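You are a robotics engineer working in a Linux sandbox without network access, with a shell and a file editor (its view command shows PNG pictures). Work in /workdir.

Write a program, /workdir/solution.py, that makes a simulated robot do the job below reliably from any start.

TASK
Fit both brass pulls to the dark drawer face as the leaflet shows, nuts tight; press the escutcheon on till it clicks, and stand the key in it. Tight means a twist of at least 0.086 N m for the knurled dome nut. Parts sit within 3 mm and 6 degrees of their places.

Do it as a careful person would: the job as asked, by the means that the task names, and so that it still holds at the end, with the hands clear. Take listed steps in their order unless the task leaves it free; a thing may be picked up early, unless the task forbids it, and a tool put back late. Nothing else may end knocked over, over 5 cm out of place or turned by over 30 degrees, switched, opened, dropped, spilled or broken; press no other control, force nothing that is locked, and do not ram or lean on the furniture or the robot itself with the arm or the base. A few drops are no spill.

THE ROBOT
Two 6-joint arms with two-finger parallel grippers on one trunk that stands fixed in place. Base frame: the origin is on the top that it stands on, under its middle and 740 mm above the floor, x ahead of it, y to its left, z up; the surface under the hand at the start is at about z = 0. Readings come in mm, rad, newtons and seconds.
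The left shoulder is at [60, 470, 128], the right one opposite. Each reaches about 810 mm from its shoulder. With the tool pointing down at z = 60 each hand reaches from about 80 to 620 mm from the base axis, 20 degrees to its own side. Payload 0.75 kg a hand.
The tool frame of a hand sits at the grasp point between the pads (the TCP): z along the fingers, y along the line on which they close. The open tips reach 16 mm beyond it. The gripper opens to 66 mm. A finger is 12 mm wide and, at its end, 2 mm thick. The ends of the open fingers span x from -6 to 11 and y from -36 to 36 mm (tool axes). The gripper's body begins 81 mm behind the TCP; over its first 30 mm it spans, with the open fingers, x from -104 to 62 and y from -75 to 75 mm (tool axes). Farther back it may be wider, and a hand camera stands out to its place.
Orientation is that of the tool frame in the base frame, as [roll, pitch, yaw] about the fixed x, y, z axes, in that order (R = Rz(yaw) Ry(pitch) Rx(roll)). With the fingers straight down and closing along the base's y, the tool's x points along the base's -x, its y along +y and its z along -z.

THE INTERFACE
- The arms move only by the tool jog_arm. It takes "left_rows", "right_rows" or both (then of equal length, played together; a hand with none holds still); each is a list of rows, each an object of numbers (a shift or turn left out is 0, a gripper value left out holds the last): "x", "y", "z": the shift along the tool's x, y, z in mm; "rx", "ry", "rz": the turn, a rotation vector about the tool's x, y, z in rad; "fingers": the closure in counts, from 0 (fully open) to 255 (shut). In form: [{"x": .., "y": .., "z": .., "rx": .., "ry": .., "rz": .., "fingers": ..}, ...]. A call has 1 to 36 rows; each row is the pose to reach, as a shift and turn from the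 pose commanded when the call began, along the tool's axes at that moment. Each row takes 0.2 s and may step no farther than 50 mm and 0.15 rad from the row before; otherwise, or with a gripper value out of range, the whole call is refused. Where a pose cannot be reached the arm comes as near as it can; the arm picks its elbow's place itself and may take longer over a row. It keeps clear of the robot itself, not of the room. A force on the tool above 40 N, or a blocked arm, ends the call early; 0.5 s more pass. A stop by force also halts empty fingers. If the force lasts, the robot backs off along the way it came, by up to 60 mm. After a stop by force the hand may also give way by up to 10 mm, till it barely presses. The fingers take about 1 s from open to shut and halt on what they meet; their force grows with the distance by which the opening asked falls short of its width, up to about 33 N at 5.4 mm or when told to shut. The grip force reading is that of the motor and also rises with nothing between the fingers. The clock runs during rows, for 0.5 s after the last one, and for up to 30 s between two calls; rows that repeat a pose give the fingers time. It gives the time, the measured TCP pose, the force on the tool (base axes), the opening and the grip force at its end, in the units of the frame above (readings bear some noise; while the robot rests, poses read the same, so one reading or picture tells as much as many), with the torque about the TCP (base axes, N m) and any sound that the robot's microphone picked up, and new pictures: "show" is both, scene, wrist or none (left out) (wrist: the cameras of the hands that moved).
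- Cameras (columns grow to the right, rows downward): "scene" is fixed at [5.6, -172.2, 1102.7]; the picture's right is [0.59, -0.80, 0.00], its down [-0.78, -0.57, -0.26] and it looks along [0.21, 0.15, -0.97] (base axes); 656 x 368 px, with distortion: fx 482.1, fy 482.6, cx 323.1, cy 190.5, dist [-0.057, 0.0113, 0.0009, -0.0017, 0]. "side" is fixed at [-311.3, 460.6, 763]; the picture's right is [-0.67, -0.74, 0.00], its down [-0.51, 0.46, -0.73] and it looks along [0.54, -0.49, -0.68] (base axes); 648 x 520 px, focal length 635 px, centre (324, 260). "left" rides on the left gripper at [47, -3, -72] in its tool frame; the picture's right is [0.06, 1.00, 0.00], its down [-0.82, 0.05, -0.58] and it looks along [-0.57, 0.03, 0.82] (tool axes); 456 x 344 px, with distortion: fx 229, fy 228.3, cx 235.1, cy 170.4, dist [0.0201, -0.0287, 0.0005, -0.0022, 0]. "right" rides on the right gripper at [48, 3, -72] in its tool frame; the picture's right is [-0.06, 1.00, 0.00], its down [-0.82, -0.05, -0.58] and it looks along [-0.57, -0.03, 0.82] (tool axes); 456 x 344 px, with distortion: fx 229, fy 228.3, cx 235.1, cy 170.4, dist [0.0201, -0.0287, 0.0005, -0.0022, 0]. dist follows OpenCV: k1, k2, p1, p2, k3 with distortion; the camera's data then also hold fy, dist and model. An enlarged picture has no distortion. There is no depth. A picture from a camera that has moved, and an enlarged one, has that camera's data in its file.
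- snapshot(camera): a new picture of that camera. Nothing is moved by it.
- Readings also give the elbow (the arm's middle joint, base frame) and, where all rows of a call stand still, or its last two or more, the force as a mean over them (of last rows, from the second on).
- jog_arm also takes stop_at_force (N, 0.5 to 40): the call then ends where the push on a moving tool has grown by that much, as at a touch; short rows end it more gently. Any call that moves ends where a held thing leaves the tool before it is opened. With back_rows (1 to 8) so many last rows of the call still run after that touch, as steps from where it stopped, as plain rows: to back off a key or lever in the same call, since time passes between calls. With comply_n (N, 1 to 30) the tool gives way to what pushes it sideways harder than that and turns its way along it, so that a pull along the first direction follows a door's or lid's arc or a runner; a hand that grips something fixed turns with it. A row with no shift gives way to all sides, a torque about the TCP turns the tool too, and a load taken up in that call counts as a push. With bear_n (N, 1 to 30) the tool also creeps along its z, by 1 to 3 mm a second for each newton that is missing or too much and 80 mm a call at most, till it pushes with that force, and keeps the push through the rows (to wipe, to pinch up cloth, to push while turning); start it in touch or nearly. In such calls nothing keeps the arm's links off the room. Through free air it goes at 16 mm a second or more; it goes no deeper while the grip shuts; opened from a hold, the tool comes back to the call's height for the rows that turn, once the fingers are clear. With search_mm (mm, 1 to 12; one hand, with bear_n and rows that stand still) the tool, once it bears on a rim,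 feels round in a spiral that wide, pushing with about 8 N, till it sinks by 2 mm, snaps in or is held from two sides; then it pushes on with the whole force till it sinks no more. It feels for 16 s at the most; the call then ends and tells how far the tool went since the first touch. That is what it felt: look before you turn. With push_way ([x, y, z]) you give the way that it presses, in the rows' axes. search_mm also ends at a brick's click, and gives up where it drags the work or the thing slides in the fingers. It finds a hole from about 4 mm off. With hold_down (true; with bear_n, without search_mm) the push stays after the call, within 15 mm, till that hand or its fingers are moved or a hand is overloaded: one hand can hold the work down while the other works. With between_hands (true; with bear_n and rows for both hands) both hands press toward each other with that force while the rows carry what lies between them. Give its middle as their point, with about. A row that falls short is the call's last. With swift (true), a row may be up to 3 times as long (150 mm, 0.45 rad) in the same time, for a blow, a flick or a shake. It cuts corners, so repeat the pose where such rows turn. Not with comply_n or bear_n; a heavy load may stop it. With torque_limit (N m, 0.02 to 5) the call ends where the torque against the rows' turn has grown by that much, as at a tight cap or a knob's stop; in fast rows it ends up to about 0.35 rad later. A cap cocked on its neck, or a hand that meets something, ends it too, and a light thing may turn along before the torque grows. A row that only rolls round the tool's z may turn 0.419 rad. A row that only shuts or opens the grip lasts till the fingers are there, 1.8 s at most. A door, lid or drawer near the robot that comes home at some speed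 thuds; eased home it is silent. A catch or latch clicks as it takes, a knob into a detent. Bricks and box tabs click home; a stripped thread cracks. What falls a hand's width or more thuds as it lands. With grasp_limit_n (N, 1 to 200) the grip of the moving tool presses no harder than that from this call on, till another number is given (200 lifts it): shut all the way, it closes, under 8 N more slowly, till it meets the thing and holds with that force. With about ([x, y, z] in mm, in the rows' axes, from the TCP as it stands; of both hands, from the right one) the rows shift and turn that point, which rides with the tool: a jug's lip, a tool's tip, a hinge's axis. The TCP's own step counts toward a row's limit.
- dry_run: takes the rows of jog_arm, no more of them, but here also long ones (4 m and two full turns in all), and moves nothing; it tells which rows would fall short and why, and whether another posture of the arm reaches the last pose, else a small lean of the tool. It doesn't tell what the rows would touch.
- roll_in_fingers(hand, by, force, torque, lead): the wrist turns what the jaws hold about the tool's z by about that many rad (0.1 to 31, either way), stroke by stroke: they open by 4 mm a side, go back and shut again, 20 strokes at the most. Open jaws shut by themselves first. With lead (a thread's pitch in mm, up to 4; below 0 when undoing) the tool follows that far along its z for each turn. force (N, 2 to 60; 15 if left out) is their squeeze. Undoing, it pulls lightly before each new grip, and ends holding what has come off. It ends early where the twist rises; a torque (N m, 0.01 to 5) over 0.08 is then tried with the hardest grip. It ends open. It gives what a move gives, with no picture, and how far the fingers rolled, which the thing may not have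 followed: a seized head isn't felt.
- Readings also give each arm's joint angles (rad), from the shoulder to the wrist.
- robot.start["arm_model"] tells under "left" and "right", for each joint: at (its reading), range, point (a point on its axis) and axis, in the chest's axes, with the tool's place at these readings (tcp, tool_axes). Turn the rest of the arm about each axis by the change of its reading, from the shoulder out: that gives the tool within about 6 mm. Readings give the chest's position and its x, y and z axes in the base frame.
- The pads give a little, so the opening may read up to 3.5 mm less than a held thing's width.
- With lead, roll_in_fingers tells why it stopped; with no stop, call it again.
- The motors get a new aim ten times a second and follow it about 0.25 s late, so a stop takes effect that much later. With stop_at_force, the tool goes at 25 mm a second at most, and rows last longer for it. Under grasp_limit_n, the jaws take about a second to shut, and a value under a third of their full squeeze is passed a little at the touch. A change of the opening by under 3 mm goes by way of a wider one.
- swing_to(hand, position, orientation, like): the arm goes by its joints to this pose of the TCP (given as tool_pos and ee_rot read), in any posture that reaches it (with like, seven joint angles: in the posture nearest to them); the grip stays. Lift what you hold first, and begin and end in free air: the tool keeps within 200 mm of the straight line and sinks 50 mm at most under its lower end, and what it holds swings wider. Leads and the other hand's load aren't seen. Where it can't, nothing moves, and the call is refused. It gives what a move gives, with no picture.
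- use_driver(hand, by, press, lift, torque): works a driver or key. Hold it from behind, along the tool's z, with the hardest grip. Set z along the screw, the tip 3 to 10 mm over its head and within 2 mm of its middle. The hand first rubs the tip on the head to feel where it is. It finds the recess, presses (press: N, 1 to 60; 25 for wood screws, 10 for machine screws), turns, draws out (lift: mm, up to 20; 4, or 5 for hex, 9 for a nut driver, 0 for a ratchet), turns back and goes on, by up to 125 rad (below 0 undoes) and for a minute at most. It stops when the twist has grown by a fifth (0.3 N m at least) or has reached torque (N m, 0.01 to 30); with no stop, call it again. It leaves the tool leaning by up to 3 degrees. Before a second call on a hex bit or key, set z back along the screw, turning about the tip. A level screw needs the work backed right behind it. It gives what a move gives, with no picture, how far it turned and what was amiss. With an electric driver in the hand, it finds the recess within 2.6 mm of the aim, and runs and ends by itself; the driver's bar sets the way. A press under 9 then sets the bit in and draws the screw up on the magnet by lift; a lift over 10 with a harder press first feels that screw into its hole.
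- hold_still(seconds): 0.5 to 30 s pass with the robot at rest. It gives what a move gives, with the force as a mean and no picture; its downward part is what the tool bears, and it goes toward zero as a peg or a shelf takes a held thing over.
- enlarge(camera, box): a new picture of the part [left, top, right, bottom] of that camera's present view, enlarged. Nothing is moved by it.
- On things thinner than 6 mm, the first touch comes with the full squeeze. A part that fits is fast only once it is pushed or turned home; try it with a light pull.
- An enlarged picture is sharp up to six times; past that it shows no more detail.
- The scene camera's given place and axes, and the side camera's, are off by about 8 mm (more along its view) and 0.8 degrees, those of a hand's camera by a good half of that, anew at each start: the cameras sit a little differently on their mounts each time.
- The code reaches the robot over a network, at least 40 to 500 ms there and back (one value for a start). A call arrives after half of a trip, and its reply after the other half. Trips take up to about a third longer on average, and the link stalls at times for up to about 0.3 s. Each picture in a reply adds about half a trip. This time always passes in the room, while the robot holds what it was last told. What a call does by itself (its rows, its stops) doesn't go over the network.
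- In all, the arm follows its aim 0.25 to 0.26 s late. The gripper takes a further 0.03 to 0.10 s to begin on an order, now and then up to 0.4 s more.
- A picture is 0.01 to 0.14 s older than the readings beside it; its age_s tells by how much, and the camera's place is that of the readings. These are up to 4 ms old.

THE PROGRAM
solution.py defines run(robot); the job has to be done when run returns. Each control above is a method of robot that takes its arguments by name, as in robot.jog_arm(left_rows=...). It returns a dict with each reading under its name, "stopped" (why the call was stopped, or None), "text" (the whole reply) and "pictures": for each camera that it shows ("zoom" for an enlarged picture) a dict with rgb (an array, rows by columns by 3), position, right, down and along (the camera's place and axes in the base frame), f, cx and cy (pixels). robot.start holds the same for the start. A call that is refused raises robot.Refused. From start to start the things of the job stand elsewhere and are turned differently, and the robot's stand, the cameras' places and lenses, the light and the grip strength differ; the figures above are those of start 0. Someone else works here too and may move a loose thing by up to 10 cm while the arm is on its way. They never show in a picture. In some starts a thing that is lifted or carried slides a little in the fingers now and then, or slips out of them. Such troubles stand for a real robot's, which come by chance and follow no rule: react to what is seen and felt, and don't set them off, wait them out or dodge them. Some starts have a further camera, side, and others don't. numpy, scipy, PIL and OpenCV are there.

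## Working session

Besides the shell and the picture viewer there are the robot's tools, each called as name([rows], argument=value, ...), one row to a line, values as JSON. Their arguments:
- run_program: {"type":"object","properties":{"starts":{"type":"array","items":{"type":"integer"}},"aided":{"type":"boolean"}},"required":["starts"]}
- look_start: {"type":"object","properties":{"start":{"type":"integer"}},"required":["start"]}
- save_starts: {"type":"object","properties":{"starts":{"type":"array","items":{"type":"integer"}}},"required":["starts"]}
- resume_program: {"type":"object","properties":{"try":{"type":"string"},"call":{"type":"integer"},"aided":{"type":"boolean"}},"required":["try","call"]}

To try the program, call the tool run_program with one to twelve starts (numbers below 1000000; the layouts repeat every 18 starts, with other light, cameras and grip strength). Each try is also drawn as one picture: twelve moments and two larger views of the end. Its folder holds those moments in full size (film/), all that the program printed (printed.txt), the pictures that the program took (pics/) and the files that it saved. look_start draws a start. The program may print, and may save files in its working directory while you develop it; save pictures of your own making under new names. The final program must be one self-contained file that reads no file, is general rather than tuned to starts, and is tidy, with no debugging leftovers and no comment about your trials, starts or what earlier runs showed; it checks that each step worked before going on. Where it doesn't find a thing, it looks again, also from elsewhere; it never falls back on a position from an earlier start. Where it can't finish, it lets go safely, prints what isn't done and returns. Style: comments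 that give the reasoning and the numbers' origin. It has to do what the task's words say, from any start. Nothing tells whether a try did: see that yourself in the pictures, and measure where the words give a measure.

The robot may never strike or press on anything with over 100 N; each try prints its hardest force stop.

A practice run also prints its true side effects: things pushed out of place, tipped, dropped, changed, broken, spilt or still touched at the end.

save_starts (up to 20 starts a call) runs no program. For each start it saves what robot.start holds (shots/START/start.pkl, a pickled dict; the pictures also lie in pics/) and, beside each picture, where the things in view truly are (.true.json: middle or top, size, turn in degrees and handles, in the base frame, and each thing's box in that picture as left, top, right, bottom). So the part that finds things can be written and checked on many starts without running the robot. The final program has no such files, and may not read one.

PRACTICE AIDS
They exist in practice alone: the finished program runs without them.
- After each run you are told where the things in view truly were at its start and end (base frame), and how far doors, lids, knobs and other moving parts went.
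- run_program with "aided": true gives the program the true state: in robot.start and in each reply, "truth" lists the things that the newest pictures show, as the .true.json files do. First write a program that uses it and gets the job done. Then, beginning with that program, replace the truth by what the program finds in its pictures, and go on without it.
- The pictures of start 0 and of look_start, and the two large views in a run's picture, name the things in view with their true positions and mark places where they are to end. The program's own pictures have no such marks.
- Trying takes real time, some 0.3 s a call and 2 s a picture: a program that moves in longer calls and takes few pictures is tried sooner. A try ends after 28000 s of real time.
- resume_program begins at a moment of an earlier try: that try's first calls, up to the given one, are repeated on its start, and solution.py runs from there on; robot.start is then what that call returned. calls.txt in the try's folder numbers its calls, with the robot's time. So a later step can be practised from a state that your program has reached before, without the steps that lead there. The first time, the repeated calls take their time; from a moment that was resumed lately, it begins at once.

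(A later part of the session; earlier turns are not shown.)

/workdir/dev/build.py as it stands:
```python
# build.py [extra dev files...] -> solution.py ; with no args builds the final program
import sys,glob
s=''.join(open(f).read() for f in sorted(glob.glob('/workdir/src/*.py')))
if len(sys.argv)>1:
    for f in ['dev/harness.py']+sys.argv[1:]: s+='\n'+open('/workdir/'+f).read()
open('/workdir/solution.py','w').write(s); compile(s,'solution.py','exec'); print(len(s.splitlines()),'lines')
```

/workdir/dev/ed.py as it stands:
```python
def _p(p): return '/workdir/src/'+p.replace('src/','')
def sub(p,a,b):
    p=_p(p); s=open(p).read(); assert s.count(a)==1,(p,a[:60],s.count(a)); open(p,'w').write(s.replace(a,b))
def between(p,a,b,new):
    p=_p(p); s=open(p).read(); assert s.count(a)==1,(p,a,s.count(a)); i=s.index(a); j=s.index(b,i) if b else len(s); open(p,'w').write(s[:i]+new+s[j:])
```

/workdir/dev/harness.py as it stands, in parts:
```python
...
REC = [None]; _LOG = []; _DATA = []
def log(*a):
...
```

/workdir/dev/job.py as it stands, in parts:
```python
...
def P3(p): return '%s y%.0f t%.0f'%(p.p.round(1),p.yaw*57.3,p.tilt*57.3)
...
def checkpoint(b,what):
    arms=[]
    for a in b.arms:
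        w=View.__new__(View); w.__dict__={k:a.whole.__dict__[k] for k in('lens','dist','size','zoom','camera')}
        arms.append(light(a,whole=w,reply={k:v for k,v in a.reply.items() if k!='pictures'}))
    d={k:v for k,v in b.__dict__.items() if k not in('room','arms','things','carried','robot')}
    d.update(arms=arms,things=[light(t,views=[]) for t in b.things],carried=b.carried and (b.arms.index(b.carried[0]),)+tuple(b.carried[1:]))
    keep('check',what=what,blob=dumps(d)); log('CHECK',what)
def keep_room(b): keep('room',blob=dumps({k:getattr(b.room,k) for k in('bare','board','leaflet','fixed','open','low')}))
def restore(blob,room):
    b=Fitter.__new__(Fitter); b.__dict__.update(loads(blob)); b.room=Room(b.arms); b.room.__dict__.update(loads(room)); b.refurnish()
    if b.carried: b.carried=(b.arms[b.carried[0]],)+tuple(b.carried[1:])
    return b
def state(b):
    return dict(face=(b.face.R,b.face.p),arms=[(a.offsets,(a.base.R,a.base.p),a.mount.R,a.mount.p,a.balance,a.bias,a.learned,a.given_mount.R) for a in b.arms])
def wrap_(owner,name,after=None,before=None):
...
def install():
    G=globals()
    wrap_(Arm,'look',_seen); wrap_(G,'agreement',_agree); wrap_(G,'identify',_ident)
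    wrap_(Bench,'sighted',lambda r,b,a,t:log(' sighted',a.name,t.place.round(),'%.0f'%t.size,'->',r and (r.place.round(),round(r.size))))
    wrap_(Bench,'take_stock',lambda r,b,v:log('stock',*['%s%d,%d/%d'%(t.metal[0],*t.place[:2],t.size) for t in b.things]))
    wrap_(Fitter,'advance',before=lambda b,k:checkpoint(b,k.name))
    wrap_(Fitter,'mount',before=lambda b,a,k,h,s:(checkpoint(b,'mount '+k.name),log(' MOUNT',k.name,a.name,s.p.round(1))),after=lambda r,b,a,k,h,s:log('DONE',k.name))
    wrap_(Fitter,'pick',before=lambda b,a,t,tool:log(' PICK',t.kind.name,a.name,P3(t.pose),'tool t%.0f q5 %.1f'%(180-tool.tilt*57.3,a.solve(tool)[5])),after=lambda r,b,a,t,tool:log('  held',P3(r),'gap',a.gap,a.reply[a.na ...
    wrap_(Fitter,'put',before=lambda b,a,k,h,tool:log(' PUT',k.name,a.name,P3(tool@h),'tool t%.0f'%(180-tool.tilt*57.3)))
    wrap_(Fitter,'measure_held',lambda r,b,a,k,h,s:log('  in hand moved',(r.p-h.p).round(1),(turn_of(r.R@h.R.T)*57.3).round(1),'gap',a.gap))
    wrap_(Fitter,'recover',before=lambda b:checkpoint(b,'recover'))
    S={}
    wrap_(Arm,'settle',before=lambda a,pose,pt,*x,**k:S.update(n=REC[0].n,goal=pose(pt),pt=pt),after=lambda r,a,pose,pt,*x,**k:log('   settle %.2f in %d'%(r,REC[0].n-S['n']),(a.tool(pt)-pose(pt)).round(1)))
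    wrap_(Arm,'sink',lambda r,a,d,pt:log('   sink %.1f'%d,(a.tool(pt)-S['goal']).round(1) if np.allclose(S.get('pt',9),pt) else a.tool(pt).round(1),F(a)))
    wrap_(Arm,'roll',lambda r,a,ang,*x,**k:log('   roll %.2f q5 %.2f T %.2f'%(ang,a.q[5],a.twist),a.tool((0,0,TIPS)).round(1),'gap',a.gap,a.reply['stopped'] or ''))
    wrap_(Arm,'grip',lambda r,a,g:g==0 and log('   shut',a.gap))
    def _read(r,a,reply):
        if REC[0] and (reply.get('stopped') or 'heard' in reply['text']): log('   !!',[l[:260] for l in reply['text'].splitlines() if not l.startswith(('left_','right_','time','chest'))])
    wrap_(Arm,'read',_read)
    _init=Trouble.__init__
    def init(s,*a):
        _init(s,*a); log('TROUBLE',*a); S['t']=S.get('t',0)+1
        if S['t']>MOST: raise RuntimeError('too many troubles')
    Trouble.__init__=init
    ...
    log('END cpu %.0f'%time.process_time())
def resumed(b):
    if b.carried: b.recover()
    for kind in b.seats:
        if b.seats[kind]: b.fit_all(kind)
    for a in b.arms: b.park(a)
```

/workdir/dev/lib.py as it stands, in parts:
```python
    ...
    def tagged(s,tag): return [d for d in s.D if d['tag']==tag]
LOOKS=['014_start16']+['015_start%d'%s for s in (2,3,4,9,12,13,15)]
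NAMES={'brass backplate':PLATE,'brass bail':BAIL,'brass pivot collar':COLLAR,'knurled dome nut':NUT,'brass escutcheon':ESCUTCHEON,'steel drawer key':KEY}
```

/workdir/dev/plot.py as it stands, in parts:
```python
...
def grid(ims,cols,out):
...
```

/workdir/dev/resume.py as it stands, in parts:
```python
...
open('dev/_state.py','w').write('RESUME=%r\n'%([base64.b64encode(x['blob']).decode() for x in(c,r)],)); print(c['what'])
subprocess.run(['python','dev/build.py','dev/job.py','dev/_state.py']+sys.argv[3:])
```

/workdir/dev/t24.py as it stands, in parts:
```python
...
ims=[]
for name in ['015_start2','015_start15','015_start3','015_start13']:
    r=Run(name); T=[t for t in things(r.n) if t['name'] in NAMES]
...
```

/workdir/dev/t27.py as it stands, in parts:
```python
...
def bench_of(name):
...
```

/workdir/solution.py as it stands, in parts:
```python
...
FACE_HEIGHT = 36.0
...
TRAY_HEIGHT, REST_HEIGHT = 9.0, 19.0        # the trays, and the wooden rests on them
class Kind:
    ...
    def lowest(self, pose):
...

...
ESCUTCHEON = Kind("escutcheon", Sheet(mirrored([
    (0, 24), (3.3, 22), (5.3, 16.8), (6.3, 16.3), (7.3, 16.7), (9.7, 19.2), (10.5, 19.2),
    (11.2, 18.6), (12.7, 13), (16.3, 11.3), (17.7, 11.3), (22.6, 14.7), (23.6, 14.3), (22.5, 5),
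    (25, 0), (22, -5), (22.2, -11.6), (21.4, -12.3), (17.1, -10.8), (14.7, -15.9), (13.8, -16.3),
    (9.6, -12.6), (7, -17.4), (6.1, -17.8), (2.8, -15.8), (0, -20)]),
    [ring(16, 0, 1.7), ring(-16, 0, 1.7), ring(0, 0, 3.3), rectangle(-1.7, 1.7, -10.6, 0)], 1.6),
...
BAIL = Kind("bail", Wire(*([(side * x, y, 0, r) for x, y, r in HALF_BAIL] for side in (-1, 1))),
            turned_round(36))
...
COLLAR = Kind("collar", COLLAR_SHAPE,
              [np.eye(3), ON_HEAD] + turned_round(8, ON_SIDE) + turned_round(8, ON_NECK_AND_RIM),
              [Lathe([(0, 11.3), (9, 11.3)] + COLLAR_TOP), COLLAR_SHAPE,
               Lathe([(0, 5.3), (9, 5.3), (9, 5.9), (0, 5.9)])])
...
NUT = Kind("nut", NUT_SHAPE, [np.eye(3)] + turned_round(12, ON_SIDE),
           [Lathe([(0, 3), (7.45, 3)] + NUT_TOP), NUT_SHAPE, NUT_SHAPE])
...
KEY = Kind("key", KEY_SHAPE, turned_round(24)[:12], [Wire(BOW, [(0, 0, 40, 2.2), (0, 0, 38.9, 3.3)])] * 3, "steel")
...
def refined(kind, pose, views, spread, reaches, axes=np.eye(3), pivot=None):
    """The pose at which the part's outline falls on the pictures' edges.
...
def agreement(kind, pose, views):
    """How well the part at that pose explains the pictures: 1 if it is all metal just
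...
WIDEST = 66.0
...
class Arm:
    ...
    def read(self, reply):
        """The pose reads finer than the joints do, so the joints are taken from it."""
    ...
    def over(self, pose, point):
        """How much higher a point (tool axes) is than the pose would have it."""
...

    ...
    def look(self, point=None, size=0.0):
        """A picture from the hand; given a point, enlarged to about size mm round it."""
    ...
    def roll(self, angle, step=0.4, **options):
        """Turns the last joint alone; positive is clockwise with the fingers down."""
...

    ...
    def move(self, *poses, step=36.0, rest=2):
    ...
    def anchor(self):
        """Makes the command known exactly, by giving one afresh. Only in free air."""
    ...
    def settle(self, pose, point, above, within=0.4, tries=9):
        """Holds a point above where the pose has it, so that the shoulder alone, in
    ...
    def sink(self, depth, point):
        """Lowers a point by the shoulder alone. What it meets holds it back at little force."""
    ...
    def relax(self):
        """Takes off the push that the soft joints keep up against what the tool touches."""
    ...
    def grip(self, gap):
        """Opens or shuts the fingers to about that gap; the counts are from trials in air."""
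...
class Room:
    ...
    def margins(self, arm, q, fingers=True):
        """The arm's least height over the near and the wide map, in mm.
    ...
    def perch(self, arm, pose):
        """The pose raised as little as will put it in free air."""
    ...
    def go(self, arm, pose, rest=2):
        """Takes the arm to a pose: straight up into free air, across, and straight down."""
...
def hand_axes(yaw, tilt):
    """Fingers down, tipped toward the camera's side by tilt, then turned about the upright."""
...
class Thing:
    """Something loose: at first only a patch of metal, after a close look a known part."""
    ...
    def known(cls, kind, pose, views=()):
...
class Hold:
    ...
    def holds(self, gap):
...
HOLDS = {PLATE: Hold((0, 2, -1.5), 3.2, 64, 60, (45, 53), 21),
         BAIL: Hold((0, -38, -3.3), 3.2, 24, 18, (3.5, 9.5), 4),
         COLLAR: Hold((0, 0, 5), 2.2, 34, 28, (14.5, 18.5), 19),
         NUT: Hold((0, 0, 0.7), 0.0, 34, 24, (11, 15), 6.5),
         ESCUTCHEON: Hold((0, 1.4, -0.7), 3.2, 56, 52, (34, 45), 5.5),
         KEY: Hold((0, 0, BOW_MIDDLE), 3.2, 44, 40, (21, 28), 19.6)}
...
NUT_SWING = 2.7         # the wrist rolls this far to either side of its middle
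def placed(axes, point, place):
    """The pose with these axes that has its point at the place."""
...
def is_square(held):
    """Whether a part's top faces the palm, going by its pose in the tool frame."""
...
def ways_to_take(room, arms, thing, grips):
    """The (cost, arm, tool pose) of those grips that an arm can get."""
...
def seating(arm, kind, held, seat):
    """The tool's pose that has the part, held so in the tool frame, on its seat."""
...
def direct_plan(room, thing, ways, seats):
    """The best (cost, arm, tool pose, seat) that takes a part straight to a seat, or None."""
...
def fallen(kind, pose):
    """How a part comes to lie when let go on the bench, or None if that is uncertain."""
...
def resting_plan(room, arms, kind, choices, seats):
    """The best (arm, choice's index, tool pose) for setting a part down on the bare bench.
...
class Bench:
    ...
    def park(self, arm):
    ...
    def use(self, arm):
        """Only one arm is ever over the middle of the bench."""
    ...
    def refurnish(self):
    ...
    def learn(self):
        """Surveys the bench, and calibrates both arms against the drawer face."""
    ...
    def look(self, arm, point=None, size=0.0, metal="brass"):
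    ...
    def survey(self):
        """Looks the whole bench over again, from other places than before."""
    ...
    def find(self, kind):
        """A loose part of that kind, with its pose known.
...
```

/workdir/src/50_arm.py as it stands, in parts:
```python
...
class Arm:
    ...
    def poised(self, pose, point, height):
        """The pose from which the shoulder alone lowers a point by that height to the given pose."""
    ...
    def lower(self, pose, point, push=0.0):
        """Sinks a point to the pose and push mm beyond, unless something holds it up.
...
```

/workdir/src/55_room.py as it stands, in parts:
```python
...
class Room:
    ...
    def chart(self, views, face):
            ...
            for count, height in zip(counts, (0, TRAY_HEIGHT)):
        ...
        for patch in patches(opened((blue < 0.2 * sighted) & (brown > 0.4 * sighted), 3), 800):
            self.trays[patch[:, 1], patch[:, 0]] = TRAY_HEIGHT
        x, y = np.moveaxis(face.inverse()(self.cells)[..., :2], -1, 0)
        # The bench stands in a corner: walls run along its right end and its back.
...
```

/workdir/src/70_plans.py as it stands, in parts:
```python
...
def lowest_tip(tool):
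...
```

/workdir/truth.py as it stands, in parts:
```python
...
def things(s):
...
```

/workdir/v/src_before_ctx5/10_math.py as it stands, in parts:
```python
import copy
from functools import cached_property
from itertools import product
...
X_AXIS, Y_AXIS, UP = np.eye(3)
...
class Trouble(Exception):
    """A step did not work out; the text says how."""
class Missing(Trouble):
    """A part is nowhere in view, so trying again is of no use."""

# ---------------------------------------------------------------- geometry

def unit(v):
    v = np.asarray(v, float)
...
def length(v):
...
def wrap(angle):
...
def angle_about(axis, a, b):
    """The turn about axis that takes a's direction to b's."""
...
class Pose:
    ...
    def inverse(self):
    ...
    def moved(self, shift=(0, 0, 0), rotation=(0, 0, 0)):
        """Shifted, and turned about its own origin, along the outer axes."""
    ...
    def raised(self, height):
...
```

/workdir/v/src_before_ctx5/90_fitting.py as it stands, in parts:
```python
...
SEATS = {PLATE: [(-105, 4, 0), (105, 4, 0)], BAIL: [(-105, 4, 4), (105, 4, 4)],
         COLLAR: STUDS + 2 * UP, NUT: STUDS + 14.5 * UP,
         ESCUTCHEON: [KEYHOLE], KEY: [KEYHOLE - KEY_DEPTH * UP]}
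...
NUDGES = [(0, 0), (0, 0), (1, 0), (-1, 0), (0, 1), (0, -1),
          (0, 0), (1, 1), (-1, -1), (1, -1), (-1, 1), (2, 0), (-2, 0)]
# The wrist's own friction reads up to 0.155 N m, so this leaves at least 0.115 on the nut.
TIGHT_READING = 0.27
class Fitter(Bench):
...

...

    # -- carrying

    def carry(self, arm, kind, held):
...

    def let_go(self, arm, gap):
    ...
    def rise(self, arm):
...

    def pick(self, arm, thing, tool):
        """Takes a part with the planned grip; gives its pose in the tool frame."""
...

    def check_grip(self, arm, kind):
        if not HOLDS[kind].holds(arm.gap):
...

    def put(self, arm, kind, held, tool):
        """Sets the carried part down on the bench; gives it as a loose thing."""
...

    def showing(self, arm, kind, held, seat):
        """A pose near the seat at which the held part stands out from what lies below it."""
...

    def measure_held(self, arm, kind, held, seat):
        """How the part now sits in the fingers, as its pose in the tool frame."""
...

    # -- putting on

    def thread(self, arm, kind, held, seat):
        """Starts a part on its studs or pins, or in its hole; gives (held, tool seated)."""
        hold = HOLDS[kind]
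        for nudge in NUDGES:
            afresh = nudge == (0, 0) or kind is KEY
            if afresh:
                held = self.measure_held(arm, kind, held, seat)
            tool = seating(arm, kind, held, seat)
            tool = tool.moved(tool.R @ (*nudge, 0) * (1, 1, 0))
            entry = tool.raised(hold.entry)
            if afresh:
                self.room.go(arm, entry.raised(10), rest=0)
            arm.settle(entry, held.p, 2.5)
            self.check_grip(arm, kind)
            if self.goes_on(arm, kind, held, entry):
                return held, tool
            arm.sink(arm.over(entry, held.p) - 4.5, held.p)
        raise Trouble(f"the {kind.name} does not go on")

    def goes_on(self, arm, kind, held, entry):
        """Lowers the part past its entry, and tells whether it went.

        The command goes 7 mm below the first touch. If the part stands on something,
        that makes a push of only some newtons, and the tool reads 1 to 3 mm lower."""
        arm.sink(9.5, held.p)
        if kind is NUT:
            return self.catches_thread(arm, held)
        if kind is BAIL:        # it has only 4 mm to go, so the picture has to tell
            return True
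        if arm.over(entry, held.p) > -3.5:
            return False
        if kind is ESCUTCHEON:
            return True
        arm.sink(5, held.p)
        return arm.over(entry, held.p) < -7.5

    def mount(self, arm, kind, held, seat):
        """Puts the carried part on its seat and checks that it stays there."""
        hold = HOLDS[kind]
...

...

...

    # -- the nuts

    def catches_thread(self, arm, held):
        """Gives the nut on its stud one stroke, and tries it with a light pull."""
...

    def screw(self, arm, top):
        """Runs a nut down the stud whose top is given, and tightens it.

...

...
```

```bash
cd /workdir && python - <<'EOF'
old=open('src/90_fitting.py').read()
def part(a,b): return old[old.index(a):old.index(b)]
new=part('\n\n# ------','# The wrist\'s own friction')+'''# The task asks for 0.086 N m. A stop on torque counts only what exceeds the wrist's friction.
TIGHT = 0.095


class Fitter(Bench):
    """Carries the parts to the drawer face and fits them."""

    def __init__(self, robot):
        super().__init__(robot)
        self.seats = {}         # by kind, those that are still to be filled
        self.carried = None     # (arm, kind, the part's pose in the tool frame)
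        self.taken_at = None    # the tool's pose when it last took a part
        self.begun = None       # (arm, seat, the tool's pose there) while a part may be on its seat
        self.lost = False       # whether a part has gone to some unknown place

'''+part('    # -- carrying','    def pick(')+'''    def hover(self, arm, tool, gap):
        self.use(arm).grip(gap)
        self.room.go(arm, self.room.perch(arm, tool.raised(35)))

    def descend(self, arm, tool, point, push=0.0):
        """Brings the open fingers down to a pose; gives the height at which they stop short."""
        arm.move(arm.poised(tool, point, 14), step=15, rest=3)
        arm.settle(tool, point, 14, within=1.0)
        return arm.lower(tool, point, push)

    def pick(self, arm, thing, tool):
        """Takes a part with the planned grip."""
        kind, hold = thing.kind, HOLDS[thing.kind]
        planned, pose, thing.pose = tool.inverse() @ thing.pose, thing.pose, None
        failures = sum(length(other.p - tool.p) < kind.size for other in self.room.spurned)
        self.room.spurned.append(tool)      # unless it turns out well
        self.hover(arm, tool, hold.opening)
        # A last look, in the very posture of the grip and with the hand that takes it.
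        view = self.look(arm, thing.place, thing.size + 40)
        pose = refined(kind, pose, [view], [4, 4, 0.7, 0.01, 0.01, 0.05], [5, 3, 1.5, 0.8])
        if agreement(kind, pose, [view]) < 0.6:
            self.room.spurned.pop()
            raise Trouble(f"the {kind.name} is not where it was seen")
        # Where the part lies flat on the ground, the fingertips are to touch that.
        tool = pose @ planned.inverse()
        floor = max(height for height in (0, TRAY_HEIGHT, FACE_HEIGHT) if height < max(kind.lowest(pose), 0) + 3)
        sunk = floor - lowest_tip(tool)
        short = self.descend(arm, tool.raised(max(sunk, 0)), hold.point, 1.5 * (sunk > -1.5))
        if short > hold.spare and failures < 3:
            raise Trouble(f"the fingers land on something beside the {kind.name}")
        self.taken_at = arm.tool
        held = arm.tool.inverse() @ pose
        held.p[1] = planned.p[1]        # the pads centre it
        arm.grip(0)
        if not hold.holds(arm.gap):
            gap = arm.gap
            self.let_go(arm, hold.opening)
            raise Trouble(f"the fingers shut to {gap} mm, which is not a {kind.name}")
        self.things.remove(thing)
        self.refurnish()
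        self.carry(arm, kind, held)
        arm.move(arm.tool.raised(20), step=8, rest=0)
        self.check_grip(arm, kind)
        self.room.spurned.pop()

'''+part('    def check_grip(','    def put(')+'''    def put(self, tool):
        """Sets the carried part down on the bench; gives it as a loose thing."""
        arm, kind, held = self.carried
        hold = HOLDS[kind]
        self.room.go(arm, tool.raised(16), rest=0)
        self.check_grip(arm, kind)
        arm.move(tool.raised(7), step=5)
        arm.lower(tool, hold.point, 4)
        planned = tool @ held
        thing = Thing.known(kind, fallen(kind, planned).moved((arm.tool(held.p) - planned.p) * (1, 1, 0)))
        if not is_square(held):
            thing.pose = None           # it may roll or fall otherwise
        self.things.append(thing)
        self.refurnish()
        self.let_go(arm, hold.opening)
        self.rise(arm)
        return thing

'''+part('    def showing(','    # -- putting on')+'''    # -- putting on

    def thread(self, seat):
        """Starts the carried part on its studs or pins, or in its hole; gives the tool's pose when seated."""
        arm, kind, held = self.carried
        for nudge in NUDGES:
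            afresh = nudge == (0, 0) or kind is KEY
            if afresh:
                held = self.measure_held(arm, kind, held, seat)
            tool = seating(arm, kind, held, seat)
            tool = tool.moved(tool.R @ (*nudge, 0) * (1, 1, 0))
            entry = tool.raised(HOLDS[kind].entry)
            if afresh:
                self.room.go(arm, arm.poised(entry, held.p, 10), rest=0)
            self.begun = arm, seat, tool
            arm.settle(entry, held.p, 4)
            self.check_grip(arm, kind)
            if self.goes_on(arm, kind, held, entry):
                return tool
            arm.sink(arm.over(entry, held.p) - 5.5, held.p)
        raise Trouble(f"the {kind.name} does not go on")

    def goes_on(self, arm, kind, held, entry):
        """Lowers the part past its entry, and tells whether it went.

        The command goes 7 mm below the first touch. If the part stands on something,
        that makes a push of only some newtons, and the tool reads 1 to 3 mm lower."""
        arm.sink(arm.over(entry, held.p) + 7, held.p)
        if kind is NUT:
            return self.catches_thread(arm, held)
        if kind is BAIL or "snap" in arm.heard:     # a bail has only 4 mm to go; the picture will tell
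            return True
        if arm.over(entry, held.p) > -3.5:
            return False
        if kind is ESCUTCHEON:
            return True
        arm.sink(5, held.p)
        return arm.over(entry, held.p) < -7.5

    def mount(self, seat):
        """Puts the carried part on its seat and lets go of it there."""
        arm, kind, _ = self.carried
        arm.heard = ""
        tool, held = self.thread(seat), self.carried[2]
        if kind is not NUT:
            # Fingertips that reach below the part land first, and it drops the rest of the way.
            tool = tool.raised(max(FACE_HEIGHT - lowest_tip(tool), 0))
            self.begun = arm, seat, tool
            if HOLDS[kind].entry > 10:
                arm.move(tool.raised(3), step=5, rest=0)
            if arm.lower(tool, held.p, 6) > 4.5:
                raise Trouble(f"the {kind.name} sticks above its seat")
        self.let_go(arm, HOLDS[kind].release)

    def secure(self, kind, anew=False):
        """Makes sure of the part that was left on its seat, and makes it fast if it takes that.

        With anew, trouble has come between, and the hand first has to go back there."""
        arm, seat, tool = self.begun
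        hold = HOLDS[kind]
        if anew:
            self.hover(arm, tool, hold.release)
            if kind in (COLLAR, NUT, KEY):
                self.descend(arm, tool.raised(3 * (kind is NUT)), hold.point)
        if kind is NUT:
            there = self.screws_tight(arm, seat, anew)
        elif kind in (COLLAR, KEY):
            there = self.is_felt(arm, kind)
        else:
            there = self.is_seen(arm, kind, seat)
            if there and kind is ESCUTCHEON:
                self.press_home(arm, seat, tool.R)
        self.begun, self.lost = None, not there
        if not there:
            raise Trouble(f"the {kind.name} is not on its seat")
        self.seats[kind].remove(seat)
        self.fitted.append((kind, seat))
        self.rise(arm)

    def is_felt(self, arm, kind):
        """Metal on metal shows no outline, so the fingers feel whether it stayed when let go."""
        arm.grip(0)
        gap = arm.gap
        self.let_go(arm, HOLDS[kind].release)
        return HOLDS[kind].holds(gap)

    def is_seen(self, arm, kind, seat):
        """Whether a flat part shows on its seat, to within 2.5 mm and 5 degrees."""
        self.rise(arm)
        arm.grip(WIDEST)
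        view = self.look(arm, seat(kind.middle), kind.size + 30)
        pose = refined(kind, seat, [view], [3, 3, 0.1, 0.005, 0.005, 0.1], [4, 2, 1])
        return (agreement(kind, pose, [view]) > 0.55 and length(pose.p - seat.p) < 2.5
                and abs(wrap(pose.yaw - seat.yaw)) < np.radians(5))

    def press_home(self, arm, seat, axes):
        """Presses the escutcheon with both fingertips, between its pins, till it has clicked."""
        if "snap" in arm.heard:
            return
        point = HOLDS[ESCUTCHEON].point
        tool = placed(axes, point, seat((0, 0, 1.6)))
        arm.grip(14)
        self.descend(arm, tool, point)
        # The arm gives about 1 mm to the newton, so these are some 8 to 22 N.
        for depth in (8, 16, 22):
            if "snap" not in arm.heard:
                arm.sink(depth, point)
        arm.relax()
        if "snap" not in arm.heard:
            raise Trouble("the escutcheon has not clicked")

'''+part('    # -- the nuts','    def screw(')+'''    def screws_tight(self, arm, seat, warily):
        """Runs a nut down its stud and tightens it; tells whether it was there to the end.

        It sinks 4.5 mm in six turns. With the fingertips 3 mm above its seat, they have
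        the knurl all the way and clear the collar. The strokes are quick till the twist
        first rises. A quick stroke ends late and swings back, so it is no proof."""
        hold = HOLDS[NUT]
        heading = angle_about(UP, X_AXIS, seat.p - arm.shoulder)
        tool = placed(hand_axes(heading + NUT_SWING, 0), hold.point, seat.p + 3 * UP)
        for _ in range(14):
            arm.sink(-3, hold.point)
            arm.roll(-NUT_SWING - arm.q[5])
            arm.settle(tool, hold.point, 0.3, within=0.6 if warily else 1.0)
            arm.grip(0)
            there, tight = hold.holds(arm.gap), False
            if there and warily:
                tight = self.tightens(arm)
            elif there:
                warily = arm.roll(NUT_SWING - arm.q[5], 0.3, torque_limit=0.08)
            self.let_go(arm, hold.release)
            if tight or not there:
                return there
        raise Missing("a nut does not come tight")

    def tightens(self, arm):
        """Turns the nut slowly, for one stroke at most; tells whether it has come tight.

        The twist grows by 0.33 N m a radian. The pads hold 0.005 N m for each newton of
        their 23 to 33, and beyond that the hand rolls off round the nut, which then
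        is tight as well."""
        start = arm.tool(HOLDS[NUT].point)
        while arm.aim[5] < 2.1:
            if arm.roll(0.6, 0.05, torque_limit=TIGHT):
                arm.roll(0.2, 0.05)
                return True
            if length(arm.tool(HOLDS[NUT].point) - start) > 2 and arm.twist > 0.15:
                return True
        return False

    # -- the whole job

    def prepare(self):
        self.learn()
        self.seats = {kind: [self.face.moved(self.face.R @ at) for at in places] for kind, places in SEATS.items()}

    def advance(self, kind):
        """Takes one such part a step on: to its seat, or else to a better place on the bench."""
        if self.begun:
            return self.secure(kind, anew=True)
        if self.lost:
            self.survey()
            self.lost = False
        seat = self.seats[kind][0] if self.carried else self.fetch(kind)
        if seat:
            self.mount(seat)
            self.secure(kind)

    def fetch(self, kind):
        """Takes up a part and gives the seat that it is for; or only moves it, and gives None."""
        thing = self.find(kind)
        ways = ways_to_take(self.room, self.arms, thing, square_grips)
        plan = direct_plan(self.room, thing, ways, self.seats[kind])
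        if plan:
            _, arm, tool, seat = plan
            self.pick(arm, thing, tool)
            return seat
        ways = ways or ways_to_take(self.room, self.arms, thing, tipped_grips)
        if not ways:
            self.room.spurned, thing.pose = [], None
            raise Trouble(f"there is no way to take the {kind.name}")
        choices = [(cost, arm, tool.inverse() @ thing.pose) for cost, arm, tool in ways]
        arm, index, place = resting_plan(self.room, self.arms, kind, choices, self.seats[kind])
        self.pick(arm, thing, ways[index][2])
        self.put(place).next = True
        return None

    def free_hands(self):
        """After trouble: brings both hands into free air, and sets down what is carried.

        The key stays in the hand, since it would not stand on the bench."""
        if self.carried:
            arm, kind, held = self.carried
            hold = HOLDS[kind]
            threaded = kind is NUT and self.begun and arm.over(self.begun[2], held.p) < hold.entry
            if threaded or not hold.holds(arm.gap):
                self.lost = not self.begun
                self.let_go(arm, hold.release)
            else:
                self.begun = None
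        for arm in self.arms:
            if self.room.margins(arm, arm.q)[0] < 15:
                self.rise(arm)
            arm.anchor()
        if self.carried and self.carried[1] is not KEY:
            arm, kind, held = self.carried
            self.put(resting_plan(self.room, self.arms, kind, [(0, arm, held)], self.seats[kind])[2]).pose = None

    def persist(self, step, done, rounds):
        """Repeats a step till it is done, freeing the hands after each trouble."""
        troubled = False
        for _ in range(rounds):
            try:
                if troubled:
                    self.free_hands()
                troubled = False
                step()
            except Missing:
                raise
            except Trouble as trouble:
                print(f"Trying again, as {trouble}.")
                troubled = True
            if done():
                return
        raise Missing("the same step has failed too often")

    def work(self):
        self.persist(self.prepare, lambda: self.seats, 3)
        for kind, seats in self.seats.items():
            self.persist(partial(self.advance, kind), lambda: not seats, 12 + 6 * len(seats))

    def withdraw(self):
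        """Leaves both hands empty and clear of the work. A key still held goes back in its block."""
        self.free_hands()
        if self.carried:
            arm, _, held = self.carried
            self.room.go(arm, self.taken_at.raised(35))
            arm.settle(self.taken_at.raised(20), held.p, 4)
            arm.lower(self.taken_at, held.p)
            self.let_go(arm, HOLDS[KEY].release)
        for arm in self.arms:
            self.park(arm)


def run(robot):
    fitter = Fitter(robot)
    for stage in (fitter.work, fitter.withdraw):
        try:
            stage()
        except Trouble as trouble:
            print(f"Giving up, as {trouble}.")
    for kind, places in SEATS.items():
        left = len(fitter.seats.get(kind, places))
        if left:
            print(f"Not done: {kind.name}, {left} of {len(places)}.")
'''
open('src/90_fitting.py','w').write(new)
import sys; sys.path.insert(0,'dev')
from ed import *
sub('10_math.py','from functools import cached_property','from functools import cached_property, partial')
s=open('dev/job.py').read()
def r(a,b):
    global s
    assert s.count(a)==1,a; s=s.replace(a,b)
r("('bare','board','leaflet','fixed','open','low')","('bare','board','leaflet','fixed','open','low','trays')")
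r("""    wrap_(Fitter,'mount',before=lambda b,a,k,h,s:(checkpoint(b,'mount '+k.name),log(' MOUNT',k.name,a.name,s.p.round(1))),after=lambda r,b,a,k,h,s:log('DONE',k.name))""",
"""    wrap_(Fitter,'mount',before=lambda b,s:(checkpoint(b,'mount'),log(' MOUNT',b.carried[1].name,b.carried[0].name,s.p.round(1))))
    wrap_(Fitter,'secure',after=lambda r,b,k,**kw:log('DONE',k.name,'t=%.0f'%max(a.reply['time_s'] for a in b.arms)))
    wrap_(Arm,'lower',lambda r,a,*x:log('   lower left %.1f'%r))
    wrap_(Fitter,'tightens',lambda r,b,a:log('  tightens',r))""")
r("after=lambda r,b,a,t,tool:log('  held',P3(r),","after=lambda r,b,a,t,tool:log('  held',P3(b.carried[2]),")
r("before=lambda b,a,k,h,tool:log(' PUT',k.name,a.name,P3(tool@h),","before=lambda b,tool:log(' PUT',b.carried[1].name,b.carried[0].name,P3(tool@b.carried[2]),")
r("wrap_(Fitter,'recover',before=lambda b:checkpoint(b,'recover'))","wrap_(Fitter,'free_hands',before=lambda b:checkpoint(b,'free_hands'))")
r("log('   settle %.2f in %d'%(r,REC[0].n-S['n'])","log('   settle in %d'%(REC[0].n-S['n'])")
r("""    d={k:v for k,v in b.__dict__.items() if k not in('room','arms','things','carried','robot')}
    d.update(arms=arms,""","""    d={k:v for k,v in b.__dict__.items() if k not in('room','arms','things','carried','robot','begun')}
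    d.update(arms=arms,begun=b.begun and (b.arms.index(b.begun[0]),)+tuple(b.begun[1:]),""")
r("    return b\n","    if b.begun: b.begun=(b.arms[b.begun[0]],)+tuple(b.begun[1:])\n    return b\n")
s=s[:s.index('def resumed(b)')]+'''def resumed(b):
    try:
        if b.carried or b.begun: b.free_hands()
        for kind,seats in b.seats.items():
            if seats: b.persist(partial(b.advance,kind),lambda:not seats,12+6*len(seats))
    except Trouble as t: print('Giving up',t)
    b.withdraw()
'''
open('dev/job.py','w').write(s)
EOF
cat dev/harness.py; python dev/build.py dev/job.py; python -m pyflakes solution.py 2>&1 | head; ls runs | tail -12; cat runs/019_start8/*.txt | grep -v '^#' | tail -5 | cut -c1-200
```

```text
# ======== development only ========
import pickle, time, traceback, sys, base64, zlib
np.set_printoptions(precision=2, suppress=True, linewidth=170)
class Rec:
    """Records every reply; pictures go in as PNG."""
    def __init__(s, robot):
        s._r = robot; s.start = robot.start; s.Refused = robot.Refused; s._f = open('rec.pkl', 'wb'); s.n = 0; s.t = 0
        s._put('start', {}, robot.start)
    def _put(s, name, kw, r):
        r = dict(r)
        if r.get('pictures'):
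            r['pictures'] = {k: dict(p, rgb=cv2.imencode('.png', p['rgb'], [cv2.IMWRITE_PNG_COMPRESSION, 1])[1]) for k, p in r['pictures'].items()}
        s.t = r.get('time_s', s.t)
        pickle.dump((name, kw, r), s._f); s._f.flush()
    def __getattr__(s, name):
        def call(**kw):
            r = s.last = getattr(s._r, name)(**kw); s.n += 1; s._put(name, kw, r); return r
        return call
REC = [None]; _LOG = []; _DATA = []
def log(*a):
    if not _LOG: _LOG.append(open('log.txt', 'w'))
    print('[%d %.0f]' % (REC[0].n, REC[0].t), *a, file=_LOG[0], flush=True)
def keep(tag, **kw):
    if not _DATA: _DATA.append(open('data.pkl', 'wb'))
    pickle.dump(dict(kw, tag=tag, n=REC[0].n), _DATA[0]); _DATA[0].flush()
_follow = Arm.follow
def _follow_logged(s, path, rest=2, learn=False):
    kw = dict(rest=rest, learn=learn)
    q0 = s.q; learned = s.learned.copy()
    try: _follow(s, path, **kw)
    finally: keep('follow', arm=s.name, q0=q0, path=np.array(path), aim=s.aim, q=s.q, learned=learned, kw=kw, F=s.reply[s.name + '_contact_force'], T=s.reply[s.name + '_torque'])
Arm.follow = _follow_logged
2385 lines
python3.13: No module named pyflakes
016_start4
017_start0
017_start12
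017_start4
018_start12
019_start0
019_start1
019_start10
019_start2
019_start5
019_start8
020_start5
Trying again, as the key does not lie on its seat.
n.py", line 1784, in find
    raise Missing(f"no {kind.name} is to be found")
<run_path>.Missing: no key is to be found
```

```bash
cd /workdir && cat > dev/t29.py <<'EOF'
from t27 import *
ims=[]
for name in ['019_start0','019_start5','019_start1','015_start13','014_start16','015_start9']:
    r,b=bench_of(name); R=b.room
    im=np.zeros(R.x.shape+(3,),np.uint8); im[R.bare]=(120,70,40); im[R.low>0]=(70,70,70); im[R.trays>0]=(40,140,200); im[R.fixed>0]=(0,0,160)
    for t in things(r.n):
        i=np.rint((np.array(t['centre'][:2])-R.LOW)/R.CELL).astype(int)
        if t['name'] in NAMES: cv2.circle(im,(int(i[1]),int(i[0])),2,(0,255,0),-1)
    im=im[100:380,120:600][::-1,::-1].copy(); cv2.putText(im,name,(3,14),0,.45,(255,255,255),1); ims.append(im)
grid(ims,2,'v/o.png')
EOF
cd dev && python t29.py 2>&1 | tail -5; ls v 2>/dev/null; cd ..; ls -la v/o.png
```

```text
-rw-r--r-- 1 agent agent 2751926 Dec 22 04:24 v/o.png
```

```bash
cd /workdir && cat dev/plot.py | tail -8; python dev/t29.py 2>&1 | tail -5; ls -la v/o.png
```

```text
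        for p in P: cv2.circle(im,tuple(map(int,p)),2,COL[k%6],-1)
    for t,o in ((title,(60,12)),('%.3g'%y1,(0,24)),('%.3g'%y0,(0,h-20)),('%.3g'%x0,(30,h-4)),('%.3g'%x1,(w-45,h-4))): cv2.putText(im,t,o,0,.4,(0,0,0),1)
    return im
def grid(ims,cols,out):
    h=max(i.shape[0] for i in ims); w=max(i.shape[1] for i in ims)
    g=np.zeros((-(-len(ims)//cols)*h,cols*w,3),np.uint8)
    for k,i in enumerate(ims): g[k//cols*h:k//cols*h+i.shape[0],k%cols*w:k%cols*w+i.shape[1]]=i
    cv2.imwrite(out,g)
-rw-r--r-- 1 agent agent 49991 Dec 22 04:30 v/o.png
```

View /workdir/v/o.png

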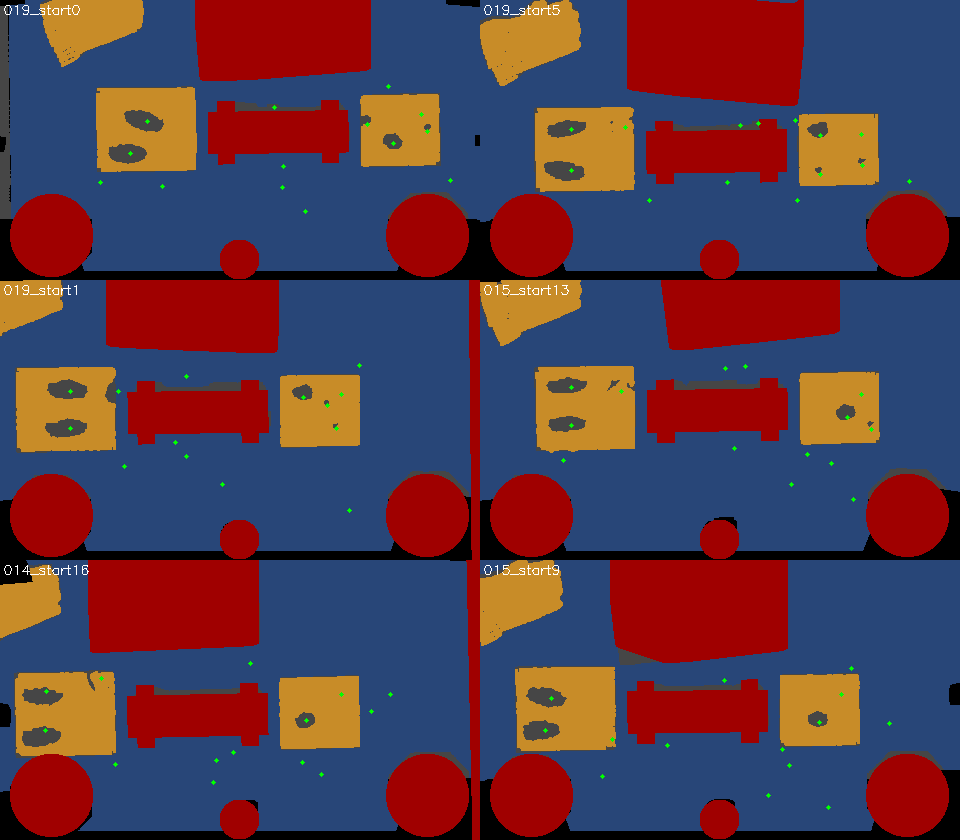

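```bash
cd /workdir && python - <<'EOF'
import sys; sys.path.insert(0,'dev')
from ed import *
sub('55_room.py','''            self.trays[patch[:, 1], patch[:, 0]] = TRAY_HEIGHT
''','''            cv2.fillConvexPoly(self.trays, cv2.convexHull(np.int32(patch)), TRAY_HEIGHT)
''')
EOF
python dev/t29.py && python dev/build.py dev/job.py
```

```text
2385 lines
```

run_program(starts=[5,0])

```text
start 5: the program ran to its end; ended at 261 s after 169 calls; force stops 0; side effects: none; picture: runs/021_start5/film.png
truly, at the start (base frame, mm): brass backplate middle [222.0, 371.0, 22.0], turned -99.0 degrees; brass bail middle [147.0, 175.0, 3.0], turned -165.0 degrees; brass backplate middle [326.0, 370.0, 19.0], turned -84.0 degrees; brass bail middle [330.0, 234.0, 17.0], turned -78.0 degrees; brass pivot collar middle [213.0, -253.0, 15.0], turned -92.0 degrees; brass pivot collar middle [195.0, -476.0, 6.0], turned -75.0 degrees; brass pivot collar middle [236.0, -357.0, 15.0], turned -12.0 degrees; brass pivot collar middle [341.0, -97.0, 6.0], turned 13.0 degrees; steel drawer key middle [313.0, -356.0, 41.0], turned -90.0 degrees; knurled dome nut middle [334.0, -53.0, 7.0], turned 119.0 degrees; knurled dome nut middle [192.0, -20.0, 7.0], turned -122.0 degrees; knurled dome nut middle [348.0, -190.0, 7.0], turned -30.0 degrees; knurled dome nut middle [147.0, -196.0, 7.0], turned 162.0 degrees; brass escutcheon middle [311.0, -252.0, 20.0], turned -80.0 degrees; brasses leaflet middle [496.0, -2.0, 133.0], turned -96.0 degrees
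truly, at the end (base frame, mm): brass backplate middle [222.0, 371.0, 22.0], turned -99.0 degrees; brass bail middle [147.0, 175.0, 3.0], turned -165.0 degrees; brass backplate middle [326.0, 370.0, 19.0], turned -84.0 degrees; brass bail middle [330.0, 234.0, 17.0], turned -78.0 degrees; brass pivot collar middle [213.0, -253.0, 15.0], turned -92.0 degrees; brass pivot collar middle [195.0, -476.0, 6.0], turned -75.0 degrees; brass pivot collar middle [236.0, -357.0, 15.0], turned -12.0 degrees; brass pivot collar middle [341.0, -97.0, 6.0], turned 13.0 degrees; steel drawer key middle [313.0, -356.0, 41.0], turned -90.0 degrees; knurled dome nut middle [334.0, -53.0, 7.0], turned 119.0 degrees; knurled dome nut middle [192.0, -20.0, 7.0], turned -122.0 degrees; knurled dome nut middle [348.0, -190.0, 7.0], turned -30.0 degrees; knurled dome nut middle [147.0, -196.0, 7.0], turned 162.0 degrees; brass escutcheon middle [311.0, -252.0, 20.0], turned -80.0 degrees; work gloves middle [548.0, 449.0, 13.0], turned -70.0 degrees; magnifying glass middle [580.0, -460.0, 9.0], turned -115.0 degrees
Trying again, as there is no way to take the backplate.
Trying again, as there is no way to take the backplate.
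Trying again, as there is no way to take the backplate.
Trying again, as there is no way to take the backplate.
Trying again, as there is no way to take the backplate.
Trying again, as there is no way to take the backplate.
Trying again, as there is no way to take the backplate.
Trying again, as there is no way to take the backplate.
eError('too many troubles')
                    ^^^^^^^^^^^^^^^^^^^^^^^^^^^^^^^^^^^^^^^
RuntimeError: too many troubles

start 0: the program ran to its end; ended at 1881 s after 1015 calls; force stops 0; side effects: none; picture: runs/021_start0/film.png
truly, at the start (base frame, mm): brass backplate middle [264.0, 273.0, 22.0], turned -91.0 degrees; brass bail middle [182.0, 193.0, 3.0], turned 118.0 degrees; brass backplate middle [344.0, 230.0, 22.0], turned -106.0 degrees; brass bail middle [193.0, 348.0, 3.0], turned 79.0 degrees; brass pivot collar middle [232.0, -111.0, 6.0], turned 123.0 degrees; brass pivot collar middle [338.0, -319.0, 15.0], turned -172.0 degrees; brass pivot collar middle [433.0, -373.0, 6.0], turned 175.0 degrees; brass pivot collar middle [321.0, -469.0, 15.0], turned -122.0 degrees; steel drawer key middle [363.0, -456.0, 41.0], turned -90.0 degrees; knurled dome nut middle [379.0, -87.0, 7.0], turned -153.0 degrees; knurled dome nut middle [181.0, -108.0, 7.0], turned -96.0 degrees; knurled dome nut middle [119.0, -166.0, 7.0], turned 129.0 degrees; knurled dome nut middle [197.0, -527.0, 7.0], turned -42.0 degrees; brass escutcheon middle [289.0, -384.0, 10.0], turned -112.0 degrees; brasses leaflet middle [553.0, -115.0, 133.0], turned -87.0 degrees; work gloves middle [598.0, 349.0, 13.0], turned -70.0 degrees
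truly, at the end (base frame, mm): brass backplate middle [321.0, 4.0, 39.0], turned -90.0 degrees; brass bail middle [298.0, -205.0, 40.0], turned -90.0 degrees; brass backplate middle [320.0, -205.0, 39.0], turned -90.0 degrees; brass bail middle [299.0, 4.0, 40.0], turned -90.0 degrees; brass pivot collar middle [319.0, 43.0, 44.0], turned -37.0 degrees; brass pivot collar middle [319.0, -33.0, 44.0], turned 157.0 degrees; brass pivot collar middle [319.0, -167.0, 44.0], turned 26.0 degrees; brass pivot collar middle [319.0, -244.0, 44.0], turned 63.0 degrees; steel drawer key middle [325.0, -100.0, 48.0], turned -91.0 degrees; knurled dome nut middle [319.0, 43.0, 58.0], turned -169.0 degrees; knurled dome nut middle [319.0, -243.0, 58.0], turned -16.0 degrees; knurled dome nut middle [319.0, -167.0, 58.0], turned -145.0 degrees; knurled dome nut middle [319.0, -33.0, 58.0], turned -27.0 degrees; brass escutcheon middle [328.0, -100.0, 37.0], turned -91.0 degrees; work gloves middle [598.0, 349.0, 13.0], turned -70.0 degrees; magnifying glass middle [630.0, -560.0, 9.0], turned -115.0 degrees
Trying again, as the fingers land on something beside the bail.
Trying again, as the fingers shut to 0.1 mm, which is not a bail.
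Trying again, as the fingers shut to 0.0 mm, which is not a bail.
Trying again, as the right arm does not come to rest where it should.
Trying again, as the nut is not on its seat.
```

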